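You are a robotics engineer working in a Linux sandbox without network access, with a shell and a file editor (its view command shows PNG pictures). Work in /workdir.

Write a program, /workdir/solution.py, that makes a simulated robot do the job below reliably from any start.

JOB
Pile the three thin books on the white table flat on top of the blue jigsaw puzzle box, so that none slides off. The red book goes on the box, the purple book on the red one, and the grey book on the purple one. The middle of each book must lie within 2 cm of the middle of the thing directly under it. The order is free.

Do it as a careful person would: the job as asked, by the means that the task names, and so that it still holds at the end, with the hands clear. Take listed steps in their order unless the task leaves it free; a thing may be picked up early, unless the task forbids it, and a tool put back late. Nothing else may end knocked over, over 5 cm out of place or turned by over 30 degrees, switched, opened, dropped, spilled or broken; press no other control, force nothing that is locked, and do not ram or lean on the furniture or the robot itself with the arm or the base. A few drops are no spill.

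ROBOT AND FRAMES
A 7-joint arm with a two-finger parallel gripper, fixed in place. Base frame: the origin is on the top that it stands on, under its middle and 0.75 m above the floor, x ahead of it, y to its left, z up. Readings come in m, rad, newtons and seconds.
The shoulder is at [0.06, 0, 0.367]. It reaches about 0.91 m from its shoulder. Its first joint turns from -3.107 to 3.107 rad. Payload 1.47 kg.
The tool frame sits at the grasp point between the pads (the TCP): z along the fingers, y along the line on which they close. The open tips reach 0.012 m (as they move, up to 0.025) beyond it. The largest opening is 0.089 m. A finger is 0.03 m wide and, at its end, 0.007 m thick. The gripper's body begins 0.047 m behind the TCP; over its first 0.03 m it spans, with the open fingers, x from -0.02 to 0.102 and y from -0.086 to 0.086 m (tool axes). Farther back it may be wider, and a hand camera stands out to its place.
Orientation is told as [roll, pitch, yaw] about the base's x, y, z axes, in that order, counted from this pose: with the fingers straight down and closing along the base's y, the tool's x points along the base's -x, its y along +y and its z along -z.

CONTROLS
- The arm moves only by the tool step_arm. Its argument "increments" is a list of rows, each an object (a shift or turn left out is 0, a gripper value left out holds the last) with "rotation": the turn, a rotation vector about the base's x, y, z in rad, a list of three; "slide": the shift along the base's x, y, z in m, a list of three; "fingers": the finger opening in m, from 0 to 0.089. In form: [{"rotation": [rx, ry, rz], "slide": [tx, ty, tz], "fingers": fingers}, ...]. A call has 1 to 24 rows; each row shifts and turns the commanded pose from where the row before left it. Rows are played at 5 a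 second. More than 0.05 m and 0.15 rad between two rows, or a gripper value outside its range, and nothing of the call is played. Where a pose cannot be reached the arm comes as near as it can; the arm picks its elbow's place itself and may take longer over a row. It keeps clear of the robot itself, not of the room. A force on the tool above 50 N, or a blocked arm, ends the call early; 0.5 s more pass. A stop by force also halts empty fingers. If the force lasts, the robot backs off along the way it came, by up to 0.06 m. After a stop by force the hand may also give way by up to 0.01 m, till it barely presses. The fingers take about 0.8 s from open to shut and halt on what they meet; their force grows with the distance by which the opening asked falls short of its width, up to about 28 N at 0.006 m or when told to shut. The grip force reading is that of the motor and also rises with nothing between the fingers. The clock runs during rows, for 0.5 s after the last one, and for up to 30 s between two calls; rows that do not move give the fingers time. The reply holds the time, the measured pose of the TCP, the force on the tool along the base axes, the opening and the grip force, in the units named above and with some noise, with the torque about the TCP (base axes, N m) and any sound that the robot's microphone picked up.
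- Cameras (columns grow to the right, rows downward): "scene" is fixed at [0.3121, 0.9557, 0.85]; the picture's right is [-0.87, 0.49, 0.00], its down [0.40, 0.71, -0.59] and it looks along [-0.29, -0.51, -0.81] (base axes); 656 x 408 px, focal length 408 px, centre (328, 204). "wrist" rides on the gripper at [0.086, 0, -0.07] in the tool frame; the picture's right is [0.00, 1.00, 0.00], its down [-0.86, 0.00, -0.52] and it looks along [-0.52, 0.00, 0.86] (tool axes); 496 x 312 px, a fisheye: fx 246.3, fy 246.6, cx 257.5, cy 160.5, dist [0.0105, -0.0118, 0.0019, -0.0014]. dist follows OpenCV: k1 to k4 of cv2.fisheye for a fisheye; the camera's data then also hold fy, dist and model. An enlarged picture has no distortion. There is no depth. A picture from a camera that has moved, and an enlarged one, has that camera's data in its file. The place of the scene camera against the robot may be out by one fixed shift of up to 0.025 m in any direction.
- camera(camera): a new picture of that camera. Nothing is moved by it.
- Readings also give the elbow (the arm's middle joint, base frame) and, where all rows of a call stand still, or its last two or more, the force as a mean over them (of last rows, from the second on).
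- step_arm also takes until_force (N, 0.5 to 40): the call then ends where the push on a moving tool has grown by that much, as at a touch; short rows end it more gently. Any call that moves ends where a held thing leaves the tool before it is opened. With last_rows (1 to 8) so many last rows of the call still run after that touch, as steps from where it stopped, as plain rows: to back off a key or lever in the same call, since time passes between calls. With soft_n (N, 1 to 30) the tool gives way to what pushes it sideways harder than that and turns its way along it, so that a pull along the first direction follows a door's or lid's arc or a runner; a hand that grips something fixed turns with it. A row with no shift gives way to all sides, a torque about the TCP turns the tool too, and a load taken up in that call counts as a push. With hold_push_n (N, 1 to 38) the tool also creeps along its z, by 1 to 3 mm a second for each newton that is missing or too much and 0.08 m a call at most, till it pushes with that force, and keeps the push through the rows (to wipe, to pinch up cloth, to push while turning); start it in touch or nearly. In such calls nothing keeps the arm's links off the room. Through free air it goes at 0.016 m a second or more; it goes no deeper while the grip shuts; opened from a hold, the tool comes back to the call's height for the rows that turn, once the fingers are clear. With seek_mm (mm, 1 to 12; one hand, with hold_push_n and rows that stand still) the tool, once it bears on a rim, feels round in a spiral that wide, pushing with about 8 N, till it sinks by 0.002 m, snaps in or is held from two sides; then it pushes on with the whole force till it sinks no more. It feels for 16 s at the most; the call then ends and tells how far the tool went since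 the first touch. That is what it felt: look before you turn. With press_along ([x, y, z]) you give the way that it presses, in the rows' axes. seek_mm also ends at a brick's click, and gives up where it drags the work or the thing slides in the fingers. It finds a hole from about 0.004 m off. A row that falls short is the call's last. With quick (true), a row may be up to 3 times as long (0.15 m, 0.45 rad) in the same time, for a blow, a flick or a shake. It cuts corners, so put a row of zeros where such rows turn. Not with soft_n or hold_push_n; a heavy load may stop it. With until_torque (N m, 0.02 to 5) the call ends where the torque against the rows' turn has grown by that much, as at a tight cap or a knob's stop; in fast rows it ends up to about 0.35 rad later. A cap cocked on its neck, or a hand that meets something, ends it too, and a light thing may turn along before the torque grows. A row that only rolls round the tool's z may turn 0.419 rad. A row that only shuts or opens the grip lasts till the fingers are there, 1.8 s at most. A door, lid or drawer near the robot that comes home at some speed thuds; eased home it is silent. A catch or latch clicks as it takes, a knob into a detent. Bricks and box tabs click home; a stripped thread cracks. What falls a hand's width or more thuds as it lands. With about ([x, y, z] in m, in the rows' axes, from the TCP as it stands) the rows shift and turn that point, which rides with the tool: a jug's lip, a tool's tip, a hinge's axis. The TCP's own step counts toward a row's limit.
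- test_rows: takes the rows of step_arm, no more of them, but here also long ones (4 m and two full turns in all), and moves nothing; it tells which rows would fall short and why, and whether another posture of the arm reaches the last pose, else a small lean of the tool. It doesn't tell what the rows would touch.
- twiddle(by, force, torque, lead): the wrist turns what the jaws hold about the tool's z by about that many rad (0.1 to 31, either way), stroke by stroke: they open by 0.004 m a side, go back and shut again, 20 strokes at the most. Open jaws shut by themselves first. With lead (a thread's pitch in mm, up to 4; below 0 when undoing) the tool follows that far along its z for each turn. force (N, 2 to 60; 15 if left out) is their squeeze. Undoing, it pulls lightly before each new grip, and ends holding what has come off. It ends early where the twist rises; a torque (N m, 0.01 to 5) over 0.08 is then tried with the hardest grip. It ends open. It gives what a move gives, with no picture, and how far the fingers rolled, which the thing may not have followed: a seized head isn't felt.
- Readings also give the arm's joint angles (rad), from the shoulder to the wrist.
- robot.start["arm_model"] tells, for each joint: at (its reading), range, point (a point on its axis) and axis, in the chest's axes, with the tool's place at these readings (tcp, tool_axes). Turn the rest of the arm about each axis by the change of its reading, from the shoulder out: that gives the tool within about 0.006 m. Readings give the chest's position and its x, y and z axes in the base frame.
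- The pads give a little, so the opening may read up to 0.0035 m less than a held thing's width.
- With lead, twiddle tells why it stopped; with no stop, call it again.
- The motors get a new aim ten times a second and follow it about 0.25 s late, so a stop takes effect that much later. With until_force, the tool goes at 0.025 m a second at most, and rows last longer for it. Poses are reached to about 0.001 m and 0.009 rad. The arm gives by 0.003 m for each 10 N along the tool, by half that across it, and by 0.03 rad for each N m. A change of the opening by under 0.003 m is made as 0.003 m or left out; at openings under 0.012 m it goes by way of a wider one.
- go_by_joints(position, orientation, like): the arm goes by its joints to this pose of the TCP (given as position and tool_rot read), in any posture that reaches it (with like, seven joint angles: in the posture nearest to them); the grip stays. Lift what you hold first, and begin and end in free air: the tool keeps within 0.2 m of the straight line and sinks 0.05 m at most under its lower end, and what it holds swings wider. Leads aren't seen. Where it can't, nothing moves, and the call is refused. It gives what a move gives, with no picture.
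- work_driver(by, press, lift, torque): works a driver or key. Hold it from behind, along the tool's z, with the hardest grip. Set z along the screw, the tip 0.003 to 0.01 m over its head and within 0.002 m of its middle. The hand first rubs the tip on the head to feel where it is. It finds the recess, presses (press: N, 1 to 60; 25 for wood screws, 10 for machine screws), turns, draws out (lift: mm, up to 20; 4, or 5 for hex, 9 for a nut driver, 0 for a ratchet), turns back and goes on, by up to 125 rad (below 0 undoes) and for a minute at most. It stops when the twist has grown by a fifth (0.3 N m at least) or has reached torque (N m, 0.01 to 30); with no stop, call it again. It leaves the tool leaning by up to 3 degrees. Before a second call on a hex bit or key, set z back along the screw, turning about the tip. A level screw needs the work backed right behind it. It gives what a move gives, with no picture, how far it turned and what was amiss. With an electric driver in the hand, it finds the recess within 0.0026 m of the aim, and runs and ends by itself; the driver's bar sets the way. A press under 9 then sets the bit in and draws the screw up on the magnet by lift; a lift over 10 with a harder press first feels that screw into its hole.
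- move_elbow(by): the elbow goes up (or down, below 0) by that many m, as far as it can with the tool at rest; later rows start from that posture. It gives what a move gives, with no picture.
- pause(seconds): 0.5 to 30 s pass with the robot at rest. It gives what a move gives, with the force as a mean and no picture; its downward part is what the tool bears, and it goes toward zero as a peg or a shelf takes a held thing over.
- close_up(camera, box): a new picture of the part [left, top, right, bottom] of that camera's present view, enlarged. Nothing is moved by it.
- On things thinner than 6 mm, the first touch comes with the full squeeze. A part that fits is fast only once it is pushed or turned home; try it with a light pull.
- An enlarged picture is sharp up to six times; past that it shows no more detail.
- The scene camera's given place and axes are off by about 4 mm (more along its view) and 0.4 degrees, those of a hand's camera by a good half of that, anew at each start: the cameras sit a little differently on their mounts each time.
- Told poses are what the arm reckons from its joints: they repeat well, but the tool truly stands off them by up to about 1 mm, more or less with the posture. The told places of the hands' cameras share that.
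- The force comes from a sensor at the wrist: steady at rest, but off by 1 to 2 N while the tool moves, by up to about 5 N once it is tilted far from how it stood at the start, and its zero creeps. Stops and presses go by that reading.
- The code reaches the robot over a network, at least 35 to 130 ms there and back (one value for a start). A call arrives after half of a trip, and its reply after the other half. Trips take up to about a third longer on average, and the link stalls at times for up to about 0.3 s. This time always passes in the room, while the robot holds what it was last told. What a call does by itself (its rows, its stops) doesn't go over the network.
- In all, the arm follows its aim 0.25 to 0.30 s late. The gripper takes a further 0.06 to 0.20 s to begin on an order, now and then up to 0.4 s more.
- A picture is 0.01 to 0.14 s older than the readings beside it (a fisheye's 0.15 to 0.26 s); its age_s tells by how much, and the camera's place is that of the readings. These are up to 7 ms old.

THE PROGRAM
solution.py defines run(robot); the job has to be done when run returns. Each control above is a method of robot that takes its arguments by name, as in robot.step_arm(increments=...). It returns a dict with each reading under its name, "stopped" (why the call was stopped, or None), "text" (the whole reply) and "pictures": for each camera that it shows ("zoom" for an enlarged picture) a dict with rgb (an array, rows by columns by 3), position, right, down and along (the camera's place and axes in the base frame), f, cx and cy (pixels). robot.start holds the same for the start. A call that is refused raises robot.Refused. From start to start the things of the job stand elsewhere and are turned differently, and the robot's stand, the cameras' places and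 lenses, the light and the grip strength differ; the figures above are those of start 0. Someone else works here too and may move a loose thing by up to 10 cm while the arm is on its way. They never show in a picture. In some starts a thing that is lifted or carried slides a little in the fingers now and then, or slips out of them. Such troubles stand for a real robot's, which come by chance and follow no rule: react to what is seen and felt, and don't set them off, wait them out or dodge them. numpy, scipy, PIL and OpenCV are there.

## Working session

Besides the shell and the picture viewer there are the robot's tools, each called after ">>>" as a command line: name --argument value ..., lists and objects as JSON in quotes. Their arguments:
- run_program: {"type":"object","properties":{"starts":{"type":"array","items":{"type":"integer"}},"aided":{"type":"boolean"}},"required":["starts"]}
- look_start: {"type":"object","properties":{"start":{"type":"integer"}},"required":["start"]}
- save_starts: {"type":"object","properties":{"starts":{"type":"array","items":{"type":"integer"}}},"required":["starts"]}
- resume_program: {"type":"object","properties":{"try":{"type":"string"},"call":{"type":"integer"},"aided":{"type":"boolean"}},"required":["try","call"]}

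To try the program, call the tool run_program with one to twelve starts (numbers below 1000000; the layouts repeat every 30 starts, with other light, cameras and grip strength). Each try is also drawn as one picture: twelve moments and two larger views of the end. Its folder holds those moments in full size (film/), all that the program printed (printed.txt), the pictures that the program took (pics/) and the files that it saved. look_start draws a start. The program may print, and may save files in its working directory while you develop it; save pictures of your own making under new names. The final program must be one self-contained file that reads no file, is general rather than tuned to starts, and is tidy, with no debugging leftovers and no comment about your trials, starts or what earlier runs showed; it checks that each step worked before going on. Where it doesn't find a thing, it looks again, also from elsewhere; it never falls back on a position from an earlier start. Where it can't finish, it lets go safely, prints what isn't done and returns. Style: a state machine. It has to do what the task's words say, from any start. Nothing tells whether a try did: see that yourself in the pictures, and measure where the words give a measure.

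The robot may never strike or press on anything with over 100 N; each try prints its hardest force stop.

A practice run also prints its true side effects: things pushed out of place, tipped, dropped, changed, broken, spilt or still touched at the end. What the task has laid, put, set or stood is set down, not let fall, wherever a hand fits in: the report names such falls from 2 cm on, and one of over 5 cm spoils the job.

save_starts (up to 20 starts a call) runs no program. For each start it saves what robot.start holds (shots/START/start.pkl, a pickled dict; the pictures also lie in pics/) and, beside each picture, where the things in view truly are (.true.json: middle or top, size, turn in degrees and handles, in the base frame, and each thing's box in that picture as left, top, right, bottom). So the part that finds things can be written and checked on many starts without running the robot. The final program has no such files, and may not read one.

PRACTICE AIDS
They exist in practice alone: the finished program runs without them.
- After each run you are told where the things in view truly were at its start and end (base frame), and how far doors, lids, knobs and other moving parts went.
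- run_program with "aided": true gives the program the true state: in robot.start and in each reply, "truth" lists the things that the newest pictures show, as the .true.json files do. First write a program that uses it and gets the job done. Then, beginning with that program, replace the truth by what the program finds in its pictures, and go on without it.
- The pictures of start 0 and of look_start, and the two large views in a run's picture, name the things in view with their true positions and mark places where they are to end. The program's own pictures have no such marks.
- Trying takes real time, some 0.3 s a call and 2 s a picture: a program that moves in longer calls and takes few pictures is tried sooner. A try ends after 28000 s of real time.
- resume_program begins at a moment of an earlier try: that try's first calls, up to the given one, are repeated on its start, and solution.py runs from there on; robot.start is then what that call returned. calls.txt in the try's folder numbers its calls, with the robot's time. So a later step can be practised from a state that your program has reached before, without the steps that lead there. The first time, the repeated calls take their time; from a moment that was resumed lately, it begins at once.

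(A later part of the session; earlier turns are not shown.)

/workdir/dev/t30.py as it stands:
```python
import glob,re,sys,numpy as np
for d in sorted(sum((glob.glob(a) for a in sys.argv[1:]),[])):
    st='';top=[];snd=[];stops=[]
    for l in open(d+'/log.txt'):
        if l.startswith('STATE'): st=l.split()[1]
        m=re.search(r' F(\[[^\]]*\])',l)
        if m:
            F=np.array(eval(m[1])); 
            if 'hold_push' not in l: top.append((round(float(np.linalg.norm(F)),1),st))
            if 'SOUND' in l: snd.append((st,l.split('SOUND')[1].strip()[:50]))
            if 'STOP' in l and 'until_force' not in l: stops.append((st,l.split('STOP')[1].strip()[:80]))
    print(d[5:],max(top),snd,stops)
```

>>> run_program --starts '[252,253,254,255,256,259,260,261,262,263,264,265]'

```text
start 252: the program ran to its end; ended at 361 s after 246 calls; force stops 0; side effects: none; picture: runs/030_start252/film.png
truly, at the start (base frame, m): book mountain roads middle [0.467, 0.17, 0.012], turned 135.0 degrees; box of jigsaw puzzle middle [0.213, 0.366, 0.03], turned 126.0 degrees; book garden stories middle [0.29, -0.007, 0.012], turned 135.0 degrees; book desert cooking middle [0.647, 0.35, 0.011], turned 135.0 degrees
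truly, at the end (base frame, m): book mountain roads middle [0.214, 0.364, 0.071], turned -148.0 degrees; box of jigsaw puzzle middle [0.212, 0.366, 0.03], turned 126.0 degrees; book garden stories middle [0.217, 0.367, 0.094], turned -153.0 degrees; book desert cooking middle [0.22, 0.367, 0.117], turned -153.0 degrees
slide: something has been moved
Done: the three books are piled on the box.

start 253: the program ran to its end; ended at 395 s after 268 calls; force stops 0; side effects: none; picture: runs/030_start253/film.png
truly, at the start (base frame, m): book mountain roads middle [0.467, 0.17, 0.012], turned 135.0 degrees; box of jigsaw puzzle middle [0.249, 0.509, 0.03], turned 166.0 degrees; book garden stories middle [0.29, -0.007, 0.012], turned 135.0 degrees; book desert cooking middle [0.647, 0.35, 0.011], turned 135.0 degrees
truly, at the end (base frame, m): book mountain roads middle [0.247, 0.513, 0.071], turned 170.0 degrees; box of jigsaw puzzle middle [0.249, 0.509, 0.03], turned 166.0 degrees; book garden stories middle [0.247, 0.51, 0.094], turned 175.0 degrees; book desert cooking middle [0.248, 0.512, 0.117], turned 175.0 degrees; lid middle [0.056, 0.721, 0.159], turned 45.0 degrees; paint can middle [0.056, 0.721, 0.079], turned 45.0 degrees
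truly, parts that move: hand vacuum power button slides from 0 (shut) to 2 (open) mm: -0 at the start, -0 to -0 on the way, -0 at the end
grasp: something has been moved
Done: the three books are piled on the box.

start 254: the program ran to its end; ended at 335 s after 224 calls; force stops 0; side effects: none; picture: runs/030_start254/film.png
truly, at the start (base frame, m): book mountain roads middle [0.502, 0.205, 0.012], turned 135.0 degrees; box of jigsaw puzzle middle [0.228, 0.296, 0.03], turned 152.0 degrees; book garden stories middle [0.325, 0.028, 0.012], turned 135.0 degrees; book desert cooking middle [0.682, 0.385, 0.011], turned 135.0 degrees
truly, at the end (base frame, m): book mountain roads middle [0.23, 0.299, 0.071], turned -117.0 degrees; box of jigsaw puzzle middle [0.228, 0.296, 0.03], turned 152.0 degrees; book garden stories middle [0.231, 0.303, 0.094], turned -109.0 degrees; book desert cooking middle [0.233, 0.303, 0.117], turned -110.0 degrees
Done: the three books are piled on the box.

start 255: the program ran to its end; ended at 341 s after 241 calls; force stops 0; side effects: none; picture: runs/030_start255/film.png
truly, at the start (base frame, m): book mountain roads middle [0.467, 0.241, 0.012], turned 135.0 degrees; box of jigsaw puzzle middle [0.14, 0.491, 0.03], turned 134.0 degrees; book garden stories middle [0.29, 0.064, 0.012], turned 135.0 degrees; book desert cooking middle [0.647, 0.421, 0.011], turned 135.0 degrees; white sample tile middle [-0.092, 0.658, 0.02], turned -48.0 degrees; white sample tile middle [-0.092, 0.658, 0.012], turned -47.0 degrees; lid middle [0.056, 0.792, 0.159], turned 45.0 degrees; white sample tile middle [-0.092, 0.658, 0.004], turned -42.0 degrees; green sample tile middle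 [-0.184, 0.566, 0.02], turned -47.0 degrees; green sample tile middle [-0.184, 0.566, 0.012], turned -42.0 degrees; green sample tile middle [-0.184, 0.566, 0.004], turned -47.0 degrees; paint can middle [0.056, 0.792, 0.079], turned 45.0 degrees
truly, at the end (base frame, m): book mountain roads middle [0.143, 0.492, 0.071], turned -132.0 degrees; box of jigsaw puzzle middle [0.14, 0.491, 0.03], turned 134.0 degrees; book garden stories middle [0.142, 0.492, 0.094], turned -143.0 degrees; book desert cooking middle [0.144, 0.492, 0.117], turned -143.0 degrees; lid middle [0.056, 0.792, 0.159], turned 45.0 degrees; white sample tile middle [-0.092, 0.658, 0.02], turned -48.0 degrees; white sample tile middle [-0.092, 0.658, 0.012], turned -47.0 degrees; paint can middle [0.056, 0.792, 0.079], turned 45.0 degrees; white sample tile middle [-0.092, 0.658, 0.004], turned -42.0 degrees
Done: the three books are piled on the box.

start 256: the program ran to its end; ended at 308 s after 226 calls; force stops 0; side effects: none; picture: runs/030_start256/film.png
truly, at the start (base frame, m): book mountain roads middle [0.467, 0.17, 0.012], turned 135.0 degrees; box of jigsaw puzzle middle [0.373, 0.477, 0.03], turned 68.0 degrees; book garden stories middle [0.29, -0.007, 0.012], turned 135.0 degrees; book desert cooking middle [0.647, 0.35, 0.011], turned 135.0 degrees; lid middle [0.056, 0.721, 0.159], turned 45.0 degrees; white sample tile middle [-0.092, 0.587, 0.02], turned -48.0 degrees
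truly, at the end (base frame, m): book mountain roads middle [0.375, 0.481, 0.071], turned 128.0 degrees; box of jigsaw puzzle middle [0.373, 0.477, 0.03], turned 68.0 degrees; book garden stories middle [0.375, 0.48, 0.094], turned -112.0 degrees; book desert cooking middle [0.376, 0.482, 0.117], turned -113.0 degrees; lid middle [0.056, 0.721, 0.159], turned 45.0 degrees
Done: the three books are piled on the box.

start 259: the program ran to its end; ended at 362 s after 271 calls; force stops 0; side effects: none; picture: runs/030_start259/film.png
truly, at the start (base frame, m): book mountain roads middle [0.467, 0.17, 0.012], turned 135.0 degrees; box of jigsaw puzzle middle [0.405, 0.561, 0.03], turned -13.0 degrees; book garden stories middle [0.29, -0.007, 0.012], turned 135.0 degrees; book desert cooking middle [0.647, 0.35, 0.011], turned 135.0 degrees; lid middle [0.057, 0.721, 0.159], turned 45.0 degrees; paint can middle [0.057, 0.721, 0.079], turned 45.0 degrees; white sample tile middle [-0.092, 0.587, 0.02], turned -48.0 degrees; white sample tile middle [-0.092, 0.587, 0.012], turned -47.0 degrees; white sample tile middle [-0.092, 0.587, 0.004], turned -42.0 degrees
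truly, at the end (base frame, m): book mountain roads middle [0.413, 0.556, 0.071], turned 104.0 degrees; box of jigsaw puzzle middle [0.405, 0.561, 0.03], turned -13.0 degrees; book garden stories middle [0.417, 0.551, 0.094], turned -162.0 degrees; book desert cooking middle [0.415, 0.552, 0.117], turned -162.0 degrees; lid middle [0.057, 0.721, 0.159], turned 45.0 degrees
truly, parts that move: hand vacuum power button slides from 0 (shut) to 2 (open) mm: -0 at the start, -0 to -0 on the way, -0 at the end
Done: the three books are piled on the box.

start 260: the program ran to its end; ended at 372 s after 239 calls; force stops 0; side effects: none; picture: runs/030_start260/film.png
truly, at the start (base frame, m): book mountain roads middle [0.502, 0.205, 0.012], turned 135.0 degrees; box of jigsaw puzzle middle [0.466, 0.557, 0.03], turned -80.0 degrees; book garden stories middle [0.325, 0.028, 0.012], turned 135.0 degrees; book desert cooking middle [0.682, 0.386, 0.011], turned 135.0 degrees
truly, at the end (base frame, m): book mountain roads middle [0.469, 0.551, 0.071], turned -104.0 degrees; box of jigsaw puzzle middle [0.466, 0.557, 0.03], turned -80.0 degrees; book garden stories middle [0.465, 0.552, 0.094], turned -105.0 degrees; book desert cooking middle [0.467, 0.552, 0.117], turned -105.0 degrees; lid middle [0.092, 0.757, 0.159], turned 45.0 degrees
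Done: the three books are piled on the box.

start 261: the program ran to its end; ended at 346 s after 232 calls; force stops 0; side effects: none; picture: runs/030_start261/film.png
truly, at the start (base frame, m): book mountain roads middle [0.467, 0.241, 0.012], turned 135.0 degrees; box of jigsaw puzzle middle [0.163, 0.349, 0.03], turned 50.0 degrees; book garden stories middle [0.29, 0.064, 0.012], turned 135.0 degrees; book desert cooking middle [0.647, 0.421, 0.011], turned 135.0 degrees
truly, at the end (base frame, m): book mountain roads middle [0.163, 0.352, 0.071], turned 108.0 degrees; box of jigsaw puzzle middle [0.162, 0.35, 0.03], turned 50.0 degrees; book garden stories middle [0.165, 0.352, 0.094], turned 136.0 degrees; book desert cooking middle [0.167, 0.349, 0.117], turned 136.0 degrees
Done: the three books are piled on the box.

start 262: the program ran to its end; ended at 398 s after 245 calls; force stops 0; side effects: none; picture: runs/030_start262/film.png
truly, at the start (base frame, m): book mountain roads middle [0.502, 0.205, 0.012], turned 135.0 degrees; box of jigsaw puzzle middle [0.396, 0.62, 0.03], turned -38.0 degrees; book garden stories middle [0.325, 0.028, 0.012], turned 135.0 degrees; book desert cooking middle [0.682, 0.386, 0.011], turned 135.0 degrees; green sample tile middle [-0.149, 0.53, 0.02], turned -47.0 degrees; white sample tile middle [-0.057, 0.622, 0.02], turned -48.0 degrees; green sample tile middle [-0.149, 0.53, 0.012], turned -42.0 degrees; white sample tile middle [-0.057, 0.622, 0.012], turned -47.0 degrees; green sample tile middle [-0.149, 0.53, 0.004], turned -47.0 degrees; white sample tile middle [-0.057, 0.622, 0.004], turned -42.0 degrees; lid middle [0.092, 0.757, 0.159], turned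 45.0 degrees; blue sample tile middle [-0.241, 0.438, 0.02], turned -46.0 degrees; blue sample tile middle [-0.241, 0.438, 0.012], turned -47.0 degrees; blue sample tile middle [-0.241, 0.438, 0.004], turned -46.0 degrees
truly, at the end (base frame, m): book mountain roads middle [0.395, 0.619, 0.071], turned -55.0 degrees; box of jigsaw puzzle middle [0.396, 0.62, 0.03], turned -38.0 degrees; book garden stories middle [0.392, 0.622, 0.094], turned 156.0 degrees; book desert cooking middle [0.392, 0.622, 0.117], turned 156.0 degrees; lid middle [0.092, 0.757, 0.159], turned 45.0 degrees; paint can middle [0.092, 0.757, 0.079], turned 45.0 degrees; hand vacuum power button middle [0.444, 0.972, 0.152], slid to -0.0 (shut 0.0, open 0.002)
truly, parts that move: hand vacuum power button slides from 0 (shut) to 2 (open) mm: -0 at the start, -0 to -0 on the way, -0 at the end
Done: the three books are piled on the box.

start 263: the program ran to its end; ended at 408 s after 266 calls; force stops 0; side effects: none; picture: runs/030_start263/film.png
truly, at the start (base frame, m): book mountain roads middle [0.467, 0.241, 0.012], turned 135.0 degrees; box of jigsaw puzzle middle [0.472, 0.663, 0.03], turned 157.0 degrees; book garden stories middle [0.29, 0.064, 0.012], turned 135.0 degrees; book desert cooking middle [0.647, 0.421, 0.011], turned 135.0 degrees; green sample tile middle [-0.184, 0.566, 0.02], turned -47.0 degrees; green sample tile middle [-0.184, 0.566, 0.012], turned -42.0 degrees; green sample tile middle [-0.184, 0.566, 0.004], turned -47.0 degrees; white sample tile middle [-0.092, 0.658, 0.02], turned -48.0 degrees; white sample tile middle [-0.092, 0.658, 0.012], turned -47.0 degrees; white sample tile middle [-0.092, 0.658, 0.004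], turned -42.0 degrees; blue sample tile middle [-0.276, 0.474, 0.02], turned -46.0 degrees; blue sample tile middle [-0.276, 0.474, 0.012], turned -47.0 degrees; blue sample tile middle [-0.276, 0.474, 0.004], turned -46.0 degrees; lid middle [0.056, 0.792, 0.159], turned 45.0 degrees
truly, at the end (base frame, m): book mountain roads middle [0.473, 0.665, 0.071], turned 146.0 degrees; box of jigsaw puzzle middle [0.472, 0.664, 0.03], turned 157.0 degrees; book garden stories middle [0.474, 0.664, 0.094], turned 147.0 degrees; book desert cooking middle [0.475, 0.664, 0.117], turned 147.0 degrees; hand vacuum power button middle [0.408, 1.007, 0.152], slid to -0.0 (shut 0.0, open 0.002)
truly, parts that move: hand vacuum power button slides from 0 (shut) to 2 (open) mm: -0 at the start, -0 to -0 on the way, -0 at the end
slide: something has been moved
Done: the three books are piled on the box.

start 264: the program ran to its end; ended at 302 s after 221 calls; force stops 0; side effects: none; picture: runs/030_start264/film.png
truly, at the start (base frame, m): book mountain roads middle [0.502, 0.205, 0.012], turned 135.0 degrees; box of jigsaw puzzle middle [0.324, 0.323, 0.03], turned -131.0 degrees; book garden stories middle [0.325, 0.028, 0.012], turned 135.0 degrees; book desert cooking middle [0.682, 0.386, 0.011], turned 135.0 degrees
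truly, at the end (base frame, m): book mountain roads middle [0.328, 0.324, 0.071], turned -101.0 degrees; box of jigsaw puzzle middle [0.324, 0.323, 0.03], turned -131.0 degrees; book garden stories middle [0.328, 0.326, 0.094], turned -112.0 degrees; book desert cooking middle [0.33, 0.325, 0.117], turned -112.0 degrees
Done: the three books are piled on the box.

start 265: the program ran to its end; ended at 326 s after 232 calls; force stops 0; side effects: none; picture: runs/030_start265/film.png
truly, at the start (base frame, m): book mountain roads middle [0.502, 0.205, 0.012], turned 135.0 degrees; box of jigsaw puzzle middle [0.263, 0.376, 0.03], turned 67.0 degrees; book garden stories middle [0.325, 0.028, 0.012], turned 135.0 degrees; book desert cooking middle [0.682, 0.385, 0.011], turned 135.0 degrees
truly, at the end (base frame, m): book mountain roads middle [0.265, 0.38, 0.071], turned -60.0 degrees; box of jigsaw puzzle middle [0.263, 0.376, 0.03], turned 67.0 degrees; book garden stories middle [0.265, 0.381, 0.094], turned -104.0 degrees; book desert cooking middle [0.265, 0.381, 0.117], turned -104.0 degrees
Done: the three books are piled on the box.
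```

```bash
cd /workdir; grep -v "go_by\|pause\|picture\|span 0.025.*score 0.[0-5]\|refine gre\|refine pur" runs/030_start259/log.txt | awk '/STATE lay 0/{p=1} /STATE locate 1/{p=0} p' | cut -c1-150 | sed -n 8,52p; python3 dev/t30.py 'runs/030_start*' | cut -c1-100
```

```text
    100.2 step_arm {'n': 4} p[0.3992, 0.3776, 0.0842] r[-1.492, 0.04, 2.43] F[-1.6, 0.8, 0.9] M[-0.1, 0.07, -0.25] w0.0575 g0 q[-0.21, 1.15, 0.67, 2.4
    102.1 step_arm {'n': 6} p[0.3991, 0.3772, 0.1732] r[-1.492, 0.04, 2.43] F[-1.6, 0.7, 0.7] M[-0.07, 0.05, -0.23] w0.0575 g0 q[-0.38, 0.89, 0.92, 2.
        refine red span 0.025 -> [0.423 0.49  0.072] -13.7 score 0.93 moved 2
        edges jig -> [0.405 0.56  0.03 ] -12.8 score 0.90 moved 0
  END lay cpu 0.6 red[0.423 0.49  0.072] -14 pur[ 0.291 -0.007  0.012] 45 jig[0.405 0.56  0.03 ] -13 gre[0.648 0.35  0.011] 45
STATE centre 0
    112.0 step_arm {'n': 1} p[0.4304, 0.5077, 0.1595] r[-0.003, 0.176, -2.164] F[0.0, 0.0, -0.2] M[0.01, -0.01, 0.0] w0.0000 g21 q[1.27, 0.66, -0.39, 
    115.9 step_arm {'until_force': 4, 'n': 15} p[0.4312, 0.5077, 0.1095] r[-0.002, 0.176, -2.166] F[0.3, 0.1, 0.5] M[-0.02, 0.04, 0.0] w0.0000 g21 q[1
    119.1 step_arm {'hold_push_n': 13.0, 'n': 12} p[0.4176, 0.5794, 0.1089] r[0.005, 0.176, -2.164] F[0.9, -2.1, 12.7] M[-0.12, 0.07, 0.01] w0.0000 g2
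    120.0 step_arm {'hold_push_n': 13.0, 'n': 1} p[0.4171, 0.579, 0.1092] r[0.009, 0.189, -2.164] F[5.4, 2.4, 9.4] M[0.02, -0.03, 0.02] w0.0000 g21 q[
    121.4 step_arm {'n': 4} p[0.4097, 0.5754, 0.1483] r[0.007, 0.174, -2.165] F[0.3, 0.0, -0.1] M[0.01, 0.04, 0.0] w0.0000 g22 q[1.3, 0.82, -0.35, 1.4
        refine red span 0.025 -> [0.413 0.558 0.072] 0.8 score 0.93 moved 5
        edges jig -> [0.405 0.56  0.03 ] -12.6 score 0.94 moved 0
  END centre cpu 0.5 red[0.413 0.558 0.072] 1 pur[ 0.291 -0.007  0.012] 45 jig[0.405 0.56  0.03 ] -13 gre[0.648 0.35  0.011] 45
STATE centre 0
    126.5 step_arm {'n': 1} p[0.4179, 0.5671, 0.1595] r[-0.002, 0.178, -2.128] F[0.0, -0.2, -0.1] M[0.03, 0.0, 0.01] w0.0000 g21 q[1.32, 0.8, -0.41, 1
    130.2 step_arm {'until_force': 4, 'n': 15} p[0.4189, 0.567, 0.1091] r[0.004, 0.169, -2.126] F[-1.4, -2.5, 5.0] M[-0.13, 0.1, 0.0] w0.0000 g21 q[1.
    131.9 step_arm {'hold_push_n': 13.0, 'n': 4} p[0.4191, 0.5678, 0.1091] r[0.012, 0.174, -2.131] F[3.7, -6.3, 13.0] M[-0.27, -0.04, 0.06] w0.0000 g2
    132.7 step_arm {'hold_push_n': 13.0, 'n': 1} p[0.404, 0.5766, 0.109] r[0.0, 0.18, -2.124] F[-1.9, 1.6, 12.2] M[-0.03, 0.13, 0.04] w0.0000 g20 q[1.
    134.1 step_arm {'n': 4} p[0.4037, 0.5713, 0.1488] r[0.004, 0.173, -2.133] F[0.2, -0.1, -0.4] M[0.03, 0.01, 0.01] w0.0000 g21 q[1.33, 0.8, -0.39, 1
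        refine red span 0.025 -> [0.399 0.566 0.072] 1.0 score 0.93 moved 1
        edges jig -> [0.405 0.561 0.03 ] -12.9 score 0.92 moved 0
  END centre cpu 0.5 red[0.399 0.566 0.072] 1 pur[ 0.291 -0.007  0.012] 45 jig[0.405 0.561 0.03 ] -13 gre[0.648 0.35  0.011] 45
STATE centre 0
    139.6 step_arm {'n': 1} p[0.404, 0.5757, 0.1596] r[-0.002, 0.176, -2.115] F[0.2, 0.1, 0.0] M[-0.02, 0.03, 0.0] w0.0000 g21 q[1.33, 0.8, -0.39, 1.4
    143.3 step_arm {'until_force': 4, 'n': 15} p[0.4045, 0.5753, 0.1091] r[-0.002, 0.175, -2.115] F[-0.3, -0.6, 2.3] M[0.0, 0.01, 0.01] w0.0000 g21 q[
    145.1 step_arm {'hold_push_n': 13.0, 'n': 4} p[0.4056, 0.5766, 0.1087] r[-0.007, 0.178, -2.115] F[-6.9, 2.3, 12.6] M[-0.05, 0.23, -0.06] w0.0000 g
    145.9 step_arm {'hold_push_n': 13.0, 'n': 1} p[0.4202, 0.5649, 0.1092] r[0.007, 0.182, -2.121] F[1.9, -0.9, 11.8] M[-0.14, 0.02, -0.02] w0.0000 g2
    147.4 step_arm {'n': 4} p[0.4155, 0.562, 0.1488] r[0.0, 0.176, -2.121] F[0.0, -0.3, -0.2] M[0.05, 0.01, 0.0] w0.0000 g21 q[1.29, 0.79, -0.36, 1.53
        refine red span 0.025 -> [0.413 0.555 0.072] 0.5 score 0.93 moved 1
        edges jig -> [0.405 0.56  0.03 ] -12.9 score 0.87 moved 1
  END centre cpu 0.4 red[0.413 0.555 0.072] 0 pur[ 0.291 -0.007  0.012] 45 jig[0.405 0.56  0.03 ] -13 gre[0.648 0.35  0.011] 45
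030_start252 (6.8, 'lay') [] []
030_start253 (5.9, 'carry') [] []
030_start254 (6.4, 'carry') [] []
030_start255 (6.6, 'carry') [] []
030_start256 (4.9, 'carry') [] []
030_start259 (5.8, 'centre') [] []
030_start260 (6.3, 'carry') [] []
030_start261 (5.1, 'carry') [] []
030_start262 (7.9, 'slide') [] []
030_start263 (5.7, 'carry') [] []
030_start264 (5.4, 'carry') [] []
030_start265 (6.8, 'centre') [] []
```

```bash
cd /workdir && ls && cat dev/build.sh && wc -l src/*.py && cat src/60_eyes.py
```

```text
__pycache__
dev
pics
runs
shots
solution.py
src
start0
#!/bin/bash
cd /workdir
python3 - "$@" <<'PY'
import glob,re,sys
text='\n\n\n'.join(open(f).read().strip('\n') for f in sorted(glob.glob('src/*.py')))+'\n'
text=re.sub(r'\n+(# -{64} )',r'\n\n\n\1',text)
if sys.argv[1:]!=['final']: text+=''.join(open(f).read() for f in ['dev/log.py']+sys.argv[1:])
open('solution.py','w').write(text)
PY
python3 -m py_compile solution.py
  236 src/10_model.py
  137 src/20_room.py
  334 src/30_vision.py
  344 src/40_plan.py
   72 src/50_arm.py
  186 src/60_eyes.py
  311 src/70_job.py
 1620 total
# ---------------------------------------------------------------- keeping track of the things

SURE = 0.55  # the least score of a fit that is believed


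class Eyes:
    """Looks for the things, and keeps the room's picture of them up to date."""

    def __init__(self, arm, room):
        self.arm, self.room = arm, room
        self.shifts = {"scene": np.zeros(3), "wrist": np.zeros(3)}  # corrections of the cameras' places
        self.views = []
        self.alarms = []  # views of the scene camera in which the pile looked out of place
        self.false_alarms = []
        self.sightings = collections.defaultdict(list)  # where each book has seemed to be moved to
        self.swings = [0.0, 1.2, -1.2]

    def change_side(self):
        """Take the next looks from another side."""
        self.swings.append(self.swings.pop(0))

    def view(self, camera):
        return self.arm.view(camera, self.shifts[camera])

    def look_down(self, point):
        """A picture of the hand camera from above a point."""
        blocks = self.room.obstacles()
        for posture in plan_looks(point, 0.34 if self.room.out is None else 0.28, blocks, self.swings[0])[:4]:
            if plan_travel(self.arm.posture, posture, OPEN, blocks) is not None:
                self.arm.travel(posture, blocks)
                self.arm.load()
                self.views.append(self.view("wrist"))
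                return self.views[-1]
        raise Setback("the hand camera can't get above a place")

    def fits(self, thing, view, centre, radius):
        """The likely poses of a thing in a view, best first, each with its score."""
        blocks = self.room.others(thing) + STAND
        found = [refine(guess, [view], blocks, 0.025)
                 for guess in guesses(thing, view, blocks, centre, radius, self.room.in_work_area)]
        return sorted((fit for fit in found if self.room.is_free(fit[0])), key=lambda fit: -fit[1])

    def resting_fits(self, thing, view):
        """The likely poses, each with its score, of a thing that may lie on others or lean on them."""
        room, found = self.room, []
        for floor in (0.01, 0.023, 0.04, 0.06, 0.083, 0.106):
            level = thing.lying(thing.centre, thing.yaw, floor)
            likely = guesses(level, view, STAND, thing.centre, 0.14, room.in_work_area)[:3]
            for fit, overlap in itertools.product(likely, (0.002, -0.008)):
                for span in (0.025, 0.015, 0.006):
                    fit, score = refine(room.settled(fit, overlap), [view], room.others(thing) + STAND, span)
                found.append((fit, score))
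        return found

    def confirm(self, guess):
        """Look from above for a thing near a guess; returns whether it is there."""
        view = self.look_down(guess.centre + UP * guess.half[2])
        fit, score = refine(guess, [view], self.room.others(guess) + STAND, 0.025)
        if score < 0.7:
            fit, score = max([(fit, score)] + self.fits(guess, view, guess.centre, 0.14), key=lambda fit: fit[1])
        if self.room.out is not None and (score < 0.7 or abs(self.room.settled(fit, -0.004).top - fit.top) > 0.004):
            fit, score = max([(fit, score)] + self.resting_fits(guess, view), key=lambda fit: fit[1])
        if score < SURE:
            return False
        if flat_distance(fit.centre, guess.centre) > 0.06:
            return self.confirm(fit)
        self.room.things[fit.name] = fit
        return True

    def find(self, thing):
        """Find a thing anywhere: by the scene camera first, then by the hand camera from place to place."""
        thing = thing.lying(thing.centre, thing.yaw, 0.0)
        scene = self.view("scene")
        for guess, score in self.fits(thing, scene, SHOULDER, 0.95)[:3]:
            if score > 0.3 and self.confirm(guess):
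                return
        for point in self.room.lookouts(scene):
            for guess, score in self.fits(thing, self.look_down(point), point, 0.3)[:1]:
                if score > 0.4 and self.confirm(guess):
                    return
        raise Setback(f"the {thing.name} is not to be seen")

    def update(self, thing):
        if not self.confirm(thing):
            self.find(thing)

    def find_edge(self):
        edge = rough_edge(self.views, self.room.others())
        if edge is None:
            self.look_beside_books()
            raise Setback("the table's edge is not to be seen")
        self.room.set_edge(*edge)

    def measure_edge(self):
        self.find_edge()  # again, now that all the books that jut out over it are known
        edge = fine_edge(self.views, self.room.others() + STAND, self.room.out, self.room.offset)
        if edge is None:
            self.look_beside_books()
            raise Setback("too little of the table's edge is to be seen")
        self.room.set_edge(*edge)

    def look_beside_books(self):
        for a, b in itertools.combinations(self.room.others(BOX), 2):
            self.look_down((a.centre + b.centre) / 2)

    def shift_wrist(self, shift):
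        self.shifts["wrist"] += shift
        for view in self.views:
            view.eye += view.axes @ shift

    def calibrate_wrist(self, thing):
        """Correct the hand camera's place by the size of a thing just seen, and by measuring it from three sides."""
        self.shift_wrist([0, 0, nearness(self.room.things[thing.name], self.views[-1])])
        views, places = [], []
        for _ in range(3):
            self.update(self.room.things[thing.name])
            views.append(self.views[-1])
            places.append(self.room.things[thing.name].centre)
            self.change_side()
        shift = common_shift(views, places)
        if shift is None:
            raise Setback(f"the looks at the {thing.name} do not agree")
        self.shift_wrist(shift)
        self.room.things[thing.name] = self.room.things[thing.name].moved(views[-1].axes @ shift * LEVEL)

    def calibrate_scene(self):
        """Correct the scene camera's place by the things that the hand camera has measured."""
        for span in (0.035, 0.008):
            view = self.view("scene")
            fits = [(*refine(thing, [view], self.room.others(thing) + STAND, span), thing)
                    for thing in self.room.others()]
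            self.shifts["scene"] += camera_shift(view, [(fit, thing) for fit, score, thing in fits if score > SURE])

    def has_moved(self, thing, view):
        """Whether a view shows an uncovered thing at a new place; if so, the room takes that place over."""
        blocks = self.room.others(thing) + STAND
        steps = np.linspace(-1, 1, 7)
        if thing.colour is None and view.sees(thing.grid(steps, steps, [1]), blocks).mean() < 0.3:
            return False
        if thing.colour is not None and stray_area(thing, view, blocks) < 0.0004:
            return False
        score = refine(thing, [view], blocks, 0.006)[1]
        known = [thing.centre] + self.sightings[thing.name]
        for fit, better in self.fits(thing, view, thing.centre, 0.13)[:1] if score < 0.7 else []:
            if better > max(SURE, score + 0.15) and all(flat_distance(fit.centre, place) > 0.014 for place in known):
                self.sightings[fit.name].append(fit.centre)
                self.room.things[fit.name] = fit
                return True
        return False

    def glance(self, *but):
        """Whether the scene camera shows that the pile or a loose book is no longer where it was.

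        The books that are left out, such as one that may have slid in the fingers, count only for what they hide.
        """
        view, room = self.view("scene"), self.room
        pile, covers = room.pile(), [refine(book, [view], STAND, 0.025)[0] for book in but]
        stray = sum(stray_area(thing, view, room.others(thing) + covers + STAND, self.false_alarms)
                    for thing in pile if thing.colour is not None)
        alarms = [view] if stray > 0.001 else []
        self.alarms += alarms
        return any([self.has_moved(book, view) for book in room.others(*pile, *but)] + alarms)

    def review_pile(self):
        """Measure the pile afresh; if it is where it was, whatever made it look moved is ignored from now on."""
        before = self.room.pile()
        alarms, self.alarms = self.alarms, []
        self.measure_pile()
        still = all(flat_distance(thing.centre, self.room.things[thing.name].centre) < 0.01 for thing in before)
        self.false_alarms = self.false_alarms + alarms if still else []

    def measure_pile(self):
        """Look down on the pile and measure its top, then whatever shows of the things below that."""
        room = self.room
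        top, *below = room.pile()
        if not self.confirm(top):
            self.find(top)
            raise Setback(f"the {top.name} was not where it should be")
        for thing in below:
            blocks = room.others(thing) + STAND
            guess = by_colour(thing, self.views[-1], blocks)
            fit, score = match_edges(guess, self.views[-1:], blocks, 0.006)
            if score > SURE:
                room.things[thing.name] = fit
            elif flat_distance(guess.centre, thing.centre) > 0.009:  # colour alone is no finer than that
                room.things[thing.name] = guess
```

```bash
cd /workdir && cat src/50_arm.py
```

```text
# ---------------------------------------------------------------- the robot's controls


class Setback(Exception):
    """A step did not work out as planned."""


class Arm:
    """Moves the robot and keeps its newest readings."""

    def __init__(self, robot):
        self.robot, self.reading = robot, robot.start

    @property
    def pose(self):
        axes = Rotation.from_euler("xyz", self.reading["tool_rot"]).as_matrix() @ TOOL_DOWN
        return np.array(self.reading["position"]), axes

    @property
    def posture(self):
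        return np.array(self.reading["joint angles"])

    @property
    def opening(self):
        return self.reading["gripper_width"]

    def call(self, control, **arguments):
        try:
            self.reading = getattr(self.robot, control)(**arguments)
        except self.robot.Refused as refusal:
            raise Setback(f"{control} was refused: {refusal}") from refusal
        return self.reading

    def load(self):
        """The force and the moment on the tool, at rest."""
        reading = self.call("pause", seconds=0.5)
        return np.array([reading["ft_force"], reading["moment"]])

    def view(self, camera, shift):
        return View(self.robot.camera(camera=camera)["pictures"][camera], self.reading, shift)

    def follow(self, poses, opening=None, **guards):
        """Play one row for each step between poses; returns whether all of them ran."""
        rows = [{"slide": (b[0] - a[0]).tolist(), "rotation": turn_between(a[1], b[1]).tolist()}
                for a, b in zip(poses, poses[1:])]
        if opening is not None:
            rows[0]["fingers"] = opening
        return not any(self.call("step_arm", increments=rows[i:i + 24], **guards)["stopped"]
                       for i in range(0, len(rows), 24))

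    def move(self, *poses, step=0.025, opening=None, **guards):
        return self.follow(between(self.pose, *poses, step=step, turn=0.08), opening, **guards)

    def grip(self, opening):
        self.follow([self.pose] * 2, opening)

    def hop(self, posture):
        position, axes = forward(posture)["tool"]
        orientation = Rotation.from_matrix(axes @ TOOL_DOWN).as_euler("xyz")
        self.call("go_by_joints", position=position.tolist(), orientation=orientation.tolist(), like=posture.tolist())
        if self.reading["stopped"]:
            raise Setback(f"the arm was stopped: {self.reading['stopped']}")

    def travel(self, posture, blocks):
        """Take the empty hand to a posture."""
        route = plan_travel(self.posture, posture, max(self.opening, 0.02), blocks)
        if route is None:
            raise Setback("there is no free way for the arm")
        for start, goal in zip([self.posture] + route, route):
            for stop in np.linspace(start, goal, 2 + int(np.abs(goal - start)[:6].max() / 1.0))[1:]:
                self.hop(stop)
```

```bash
cd /workdir && cat src/70_job.py
```

```text
# ---------------------------------------------------------------- the state machine

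PRESS_FORCE = 13.0
PRYING_LEVER = 0.018  # between the places where a tipped book bears on the upper and on the lower pad
CENTRED, NEARLY_CENTRED, TOLERANCE = 0.007, 0.015, 0.02
CENTRINGS = 3  # so many slides aim for each of these in turn
MOST_SETBACKS, MOST_STEPS = 14, 200


class Job:
    """The states of the job; each does one step and returns the state that follows."""

    def __init__(self, robot):
        self.arm, self.room = Arm(robot), Room()
        self.eyes = Eyes(self.arm, self.room)
        self.rank = 0  # of the book in work
        self.setbacks, self.centrings = 0, collections.Counter()
        self.target = self.pick = self.laying = self.empty = self.weight = None
        self.held = None  # the book between the fingers, in tool axes
        self.droop = 0.0  # how much lower than that its far side may hang
        self.trail = []  # the postures by which it has been carried
        self.way_out = []  # the poses by which the empty hand gets clear
        self.surveyed = self.inspected = False

    @property
    def book(self):
        return self.room.things[BOOKS[self.rank].name]

    @property
    def support(self):
        return self.room.things[PILE[self.rank].name]

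    def run(self):
        state = self.survey
        for _ in range(MOST_STEPS):
            try:
                state = state()
            except Setback as setback:
                print(f"{state.__name__}: {setback}")
                self.setbacks += 1
                self.eyes.change_side()
                state = self.recover if self.setbacks <= MOST_SETBACKS else None
            if state is None:
                break
        self.let_go()
        self.report()

    # -------- looking and deciding

    def survey(self):
        if len(self.room.things) < 2:
            self.eyes.find(BOOKS[0])
            self.eyes.calibrate_wrist(BOOKS[0])
        for thing in (BOOKS[1], BOX):
            if thing.name not in self.room.things:
                self.eyes.find(thing)
        self.eyes.find_edge()
        self.eyes.find(BOOKS[2])
        self.eyes.measure_edge()
        self.eyes.calibrate_scene()
        self.surveyed = True
        return self.choose

    def choose(self):
        """Go on with the lowest book that is not yet in its place."""
        for self.rank in range(len(BOOKS)):
            if self.room.under(self.book) is not self.support:
                return self.locate
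            done = self.centrings[self.book.name]
            allowed = (CENTRED, NEARLY_CENTRED, TOLERANCE)[min(done // CENTRINGS, 2)]
            if flat_distance(self.book.centre, self.support.centre) > allowed:
                return self.centre
            self.centrings[self.book.name] = max(done, CENTRINGS)
        return None if self.inspected else self.inspect

    def locate(self):
        self.eyes.update(self.book)
        return self.plan

    def plan(self):
        if self.room.under(self.book) is self.support:
            return self.choose
        if self.eyes.glance(self.book):
            return self.review
        step = plan_step(self.room, self.book, self.support)
        if step is None:
            raise Setback(f"there is no way to bring the {self.book.name} to the pile")
        if isinstance(step, Pick):
            self.pick = step
            return self.grasp
        self.target = step
        return self.slide

    def review(self):
        """Measure the other loose books and the pile afresh."""
        self.eyes.glance()
        for book in self.room.others(self.book, *self.room.pile()):
            self.eyes.confirm(book)
        self.eyes.review_pile()
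        return self.choose

    def inspect(self):
        self.eyes.measure_pile()
        self.inspected = True
        return self.choose

    # -------- sliding

    def slide(self):
        """Slide the book toward the table's edge or off what it has fallen on, or another one out of its way."""
        name, things = self.target.name, self.room.things
        start, self.centrings[name] = things[name].centre, 0
        self.press_and_slide(self.target)
        self.eyes.update(things[name])
        if flat_distance(start, things[name].centre) < 0.2 * flat_distance(start, self.target.centre) - 0.002:
            raise Setback(f"the {name} did not follow the fingertips")
        return self.plan

    def centre(self):
        self.centrings[self.book.name] += 1
        self.press_and_slide(self.book.lying(self.support.centre, self.book.yaw, self.support.top))
        self.eyes.measure_pile()
        return self.choose

    def press_and_slide(self, target):
        arm, room = self.arm, self.room
        book = room.things[target.name]
        plan = plan_slide(room, book, target)
        if plan is None:
            raise Setback(f"the fingertips can't slide the {book.name}")
        posture, touch = plan
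        self.inspected = False
        arm.travel(posture, room.obstacles())
        arm.grip(0.0)
        self.way_out = [shifted(touch, 0.05 * UP)]
        missed = arm.move(shifted(touch, -(0.007 if book.is_level else 0.016) * UP), step=0.004, until_force=4)
        if missed or arm.pose[0][2] > touch[0][2] + 0.016:
            raise Setback(f"the fingertips did not meet the {book.name}")
        if self.eyes.glance() or (not room.riders(book) and self.eyes.has_moved(book, self.eyes.view("wrist"))):
            raise Setback("something has been moved")
        start, shift = arm.pose, (target.centre - book.centre) * LEVEL
        press = {"hold_push_n": PRESS_FORCE, "press_along": [0, 0, -1]}
        slid = arm.follow([start] * 3 + between(start, shifted(start, shift), step=0.009), **press)
        rest = (start[0] + shift - arm.pose[0]) * LEVEL
        if slid and 0.002 < np.linalg.norm(rest) < 0.02:
            arm.follow(between(start, shifted(start, rest), step=0.009), **press)
        room.move(book, book.lying(book.centre + arm.pose[0] - start[0], book.yaw, target.bottom))
        self.way_out = [shifted(arm.pose, 0.05 * UP)]
        self.withdraw()

    def withdraw(self):
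        way_out, self.way_out = self.way_out, []
        for pose in way_out:
            self.arm.move(pose, step=0.015)

    # -------- carrying

    def grasp(self):
        arm, room, book = self.arm, self.room, self.book
        above, before, at = self.pick.way
        arm.grip(GRASP_OPENING)
        arm.travel(self.pick.posture, room.obstacles())
        self.way_out = [above]
        if not arm.move(before):
            raise Setback("the hand met something beside the table")
        self.way_out = [before, above]
        if not arm.move(at, step=0.005, until_force=6):
            raise Setback(f"the fingers met something on their way to the {book.name}")
        self.empty = arm.load()
        if self.eyes.glance():
            raise Setback("something has been moved")
        arm.grip(0.0)
        if abs(arm.opening - 2 * book.half[2]) > 0.004:
            arm.grip(GRASP_OPENING)
            raise Setback(f"the fingers did not shut on the {book.name}")
        self.held, self.droop, self.trail = in_tool(book, at), 0.0, [arm.posture]
        return self.lift

    def lift(self):
        """Lift the book a little, and feel whether it hangs in the fingers as planned."""
        self.arm.move(shifted(self.arm.pose, 0.015 * UP), step=0.005)
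        force, moment = self.arm.load() - self.empty
        self.check_grip()
        lever, self.weight = self.book.centre - self.arm.pose[0], -force[2]
        if not 2.0 < self.weight < 8.0 or flat_distance(np.cross(moment, UP) / self.weight, lever) > 0.035:
            raise Setback(f"the {self.held.name} does not hang in the fingers as it should")
        return self.carry

    def is_holding(self):
        return self.arm.opening > self.held.half[2]

    def check_grip(self):
        """Make sure of the book in the fingers; if it has tipped in them, it pries them apart."""
        if not self.is_holding():
            raise Setback(f"the {self.held.name} is not between the fingers")
        book, hinge = held_at(self.held, self.arm.pose), self.arm.pose[0]
        angle = np.arctan(max(self.arm.opening - 2 * book.half[2] - 0.001, 0) / PRYING_LEVER)
        self.room.things[book.name] = book.tipped(hinge, angle * direction(bearing(book.centre - hinge) + np.pi / 2))
        self.droop = max(self.droop, np.sin(angle) * np.linalg.norm(book.corners - hinge, axis=1).max())

    def convey(self, run):
        """Take the held book through a run of postures, higher by as much as it droops."""
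        arm = self.arm
        for first in range(0, len(run) - 1, 2):
            poses = [shifted(forward(posture)["tool"], self.droop * UP) for posture in run[first:first + 3]]
            planned = min(postures(*poses[0]), key=lambda q: np.abs(q - run[first]).sum(), default=arm.posture)
            if np.abs(planned - arm.posture).max() > 0.15:
                arm.hop(planned)
            arrived = arm.move(*poses, step=0.02)
            self.check_grip()
            if not arrived:
                raise Setback(f"the way with the {self.held.name} was stopped")

    def carry(self):
        arm, room = self.arm, self.room
        layings = plan_layings(room, self.held, self.support) + plan_layings(room, self.held, self.support, 0.003)
        plan = (plan_transfer(room, self.held, arm.pose, layings, arm.posture)
                or plan_transfer(room, self.held, arm.pose, layings))
        if plan is None:
            raise Setback(f"there is no way to lay the {self.held.name} down")
        self.laying, run = plan
        self.trail += run
        self.convey(run)
        if self.eyes.glance(self.book):
            raise Setback("something has been moved")
        return self.lay

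    def lay(self):
        """Lower the book until its far side rests on the pile, then open slowly to let the near side down."""
        arm, laying = self.arm, self.laying
        arm.move(shifted(laying.hover, self.droop * UP))
        hanging = arm.load()[0][2]
        for sink in (0.001, 0.003, 0.005, 0.007):
            arm.move(shifted(laying.pose, -sink * UP), step=0.003, until_force=8)
            resting = arm.load()[0][2] > hanging + 1.0
            self.check_grip()
            if resting:
                break
        if not resting or arm.pose[0][2] > laying.pose[0][2] + 0.006:
            raise Setback(f"the {self.held.name} did not meet the {self.support.name} where it should")
        if self.eyes.glance(self.book):
            raise Setback("something has been moved")
        for opening in (0.034, 0.046, RELEASE_OPENING):
            arm.grip(opening)
        if arm.load()[0][2] - hanging < 0.68 * self.weight:
            raise Setback(f"the {self.held.name} stays on the lower finger")
        self.room.things[self.held.name], self.held = laying.book, None
        self.eyes.false_alarms = []
        self.way_out = [laying.away, laying.clear]
        self.withdraw()
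        self.eyes.measure_pile()
        return self.choose

    # -------- after a setback

    def recover(self):
        if self.held is not None:
            self.arm.grip(0.0)
            return self.put_back if self.is_holding() else self.search
        self.withdraw()
        return self.review if self.surveyed else self.survey

    def put_back(self):
        """Take the held book back the way it came, and leave it where it was taken."""
        arm = self.arm
        here = np.linalg.norm(forward(self.trail)["tool"][0] - arm.pose[0], axis=1).argmin()
        self.convey(self.trail[max(here, 1):0:-1])
        arm.move(forward(self.trail[0])["tool"], step=0.003, until_force=8)
        self.check_grip()
        arm.grip(GRASP_OPENING)
        self.room.things[self.held.name], self.held = self.book.lying(self.book.centre, self.book.yaw, 0.0), None
        return self.recover

    def search(self):
        """Get the hand clear after a book has slipped out of it, and find that book."""
        arm, room = self.arm, self.room
        book, self.held = held_at(self.held, arm.pose), None
        room.things[book.name] = book  # till it is found, the arm keeps as high as it was carried
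        if flat_distance(arm.pose[0], self.pick.way[-1][0]) > 0.02:
            self.way_out = [shifted(arm.pose, 0.07 * UP)]
        self.withdraw()
        self.eyes.update(book.lying(book.centre, book.yaw, 0.0))
        return self.review

    def let_go(self):
        """End with an empty hand that is clear of things, as far as that can be done without letting one fall."""
        try:
            if self.held is not None:
                self.arm.grip(0.0)
                if self.is_holding():
                    self.put_back()
            self.withdraw()
        except Setback as setback:
            print(f"let_go: {setback}")

    def report(self):
        things, faults = self.room.things, []
        for book, support in zip(BOOKS, PILE):
            book, support = things.get(book.name, book), things.get(support.name, support)
            if not self.surveyed or self.room.under(book) is not support:
                faults.append(f"the {book.name} does not lie on the {support.name}")
            elif flat_distance(book.centre, support.centre) > TOLERANCE:
                faults.append(f"the {book.name} is off the middle of the {support.name}")
        if not faults and not self.inspected:
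            faults.append("the pile has not been checked")
        print("Not done: " + "; ".join(faults) + "." if faults else "Done: the three books are piled on the box.")


def run(robot):
    Job(robot).run()
```

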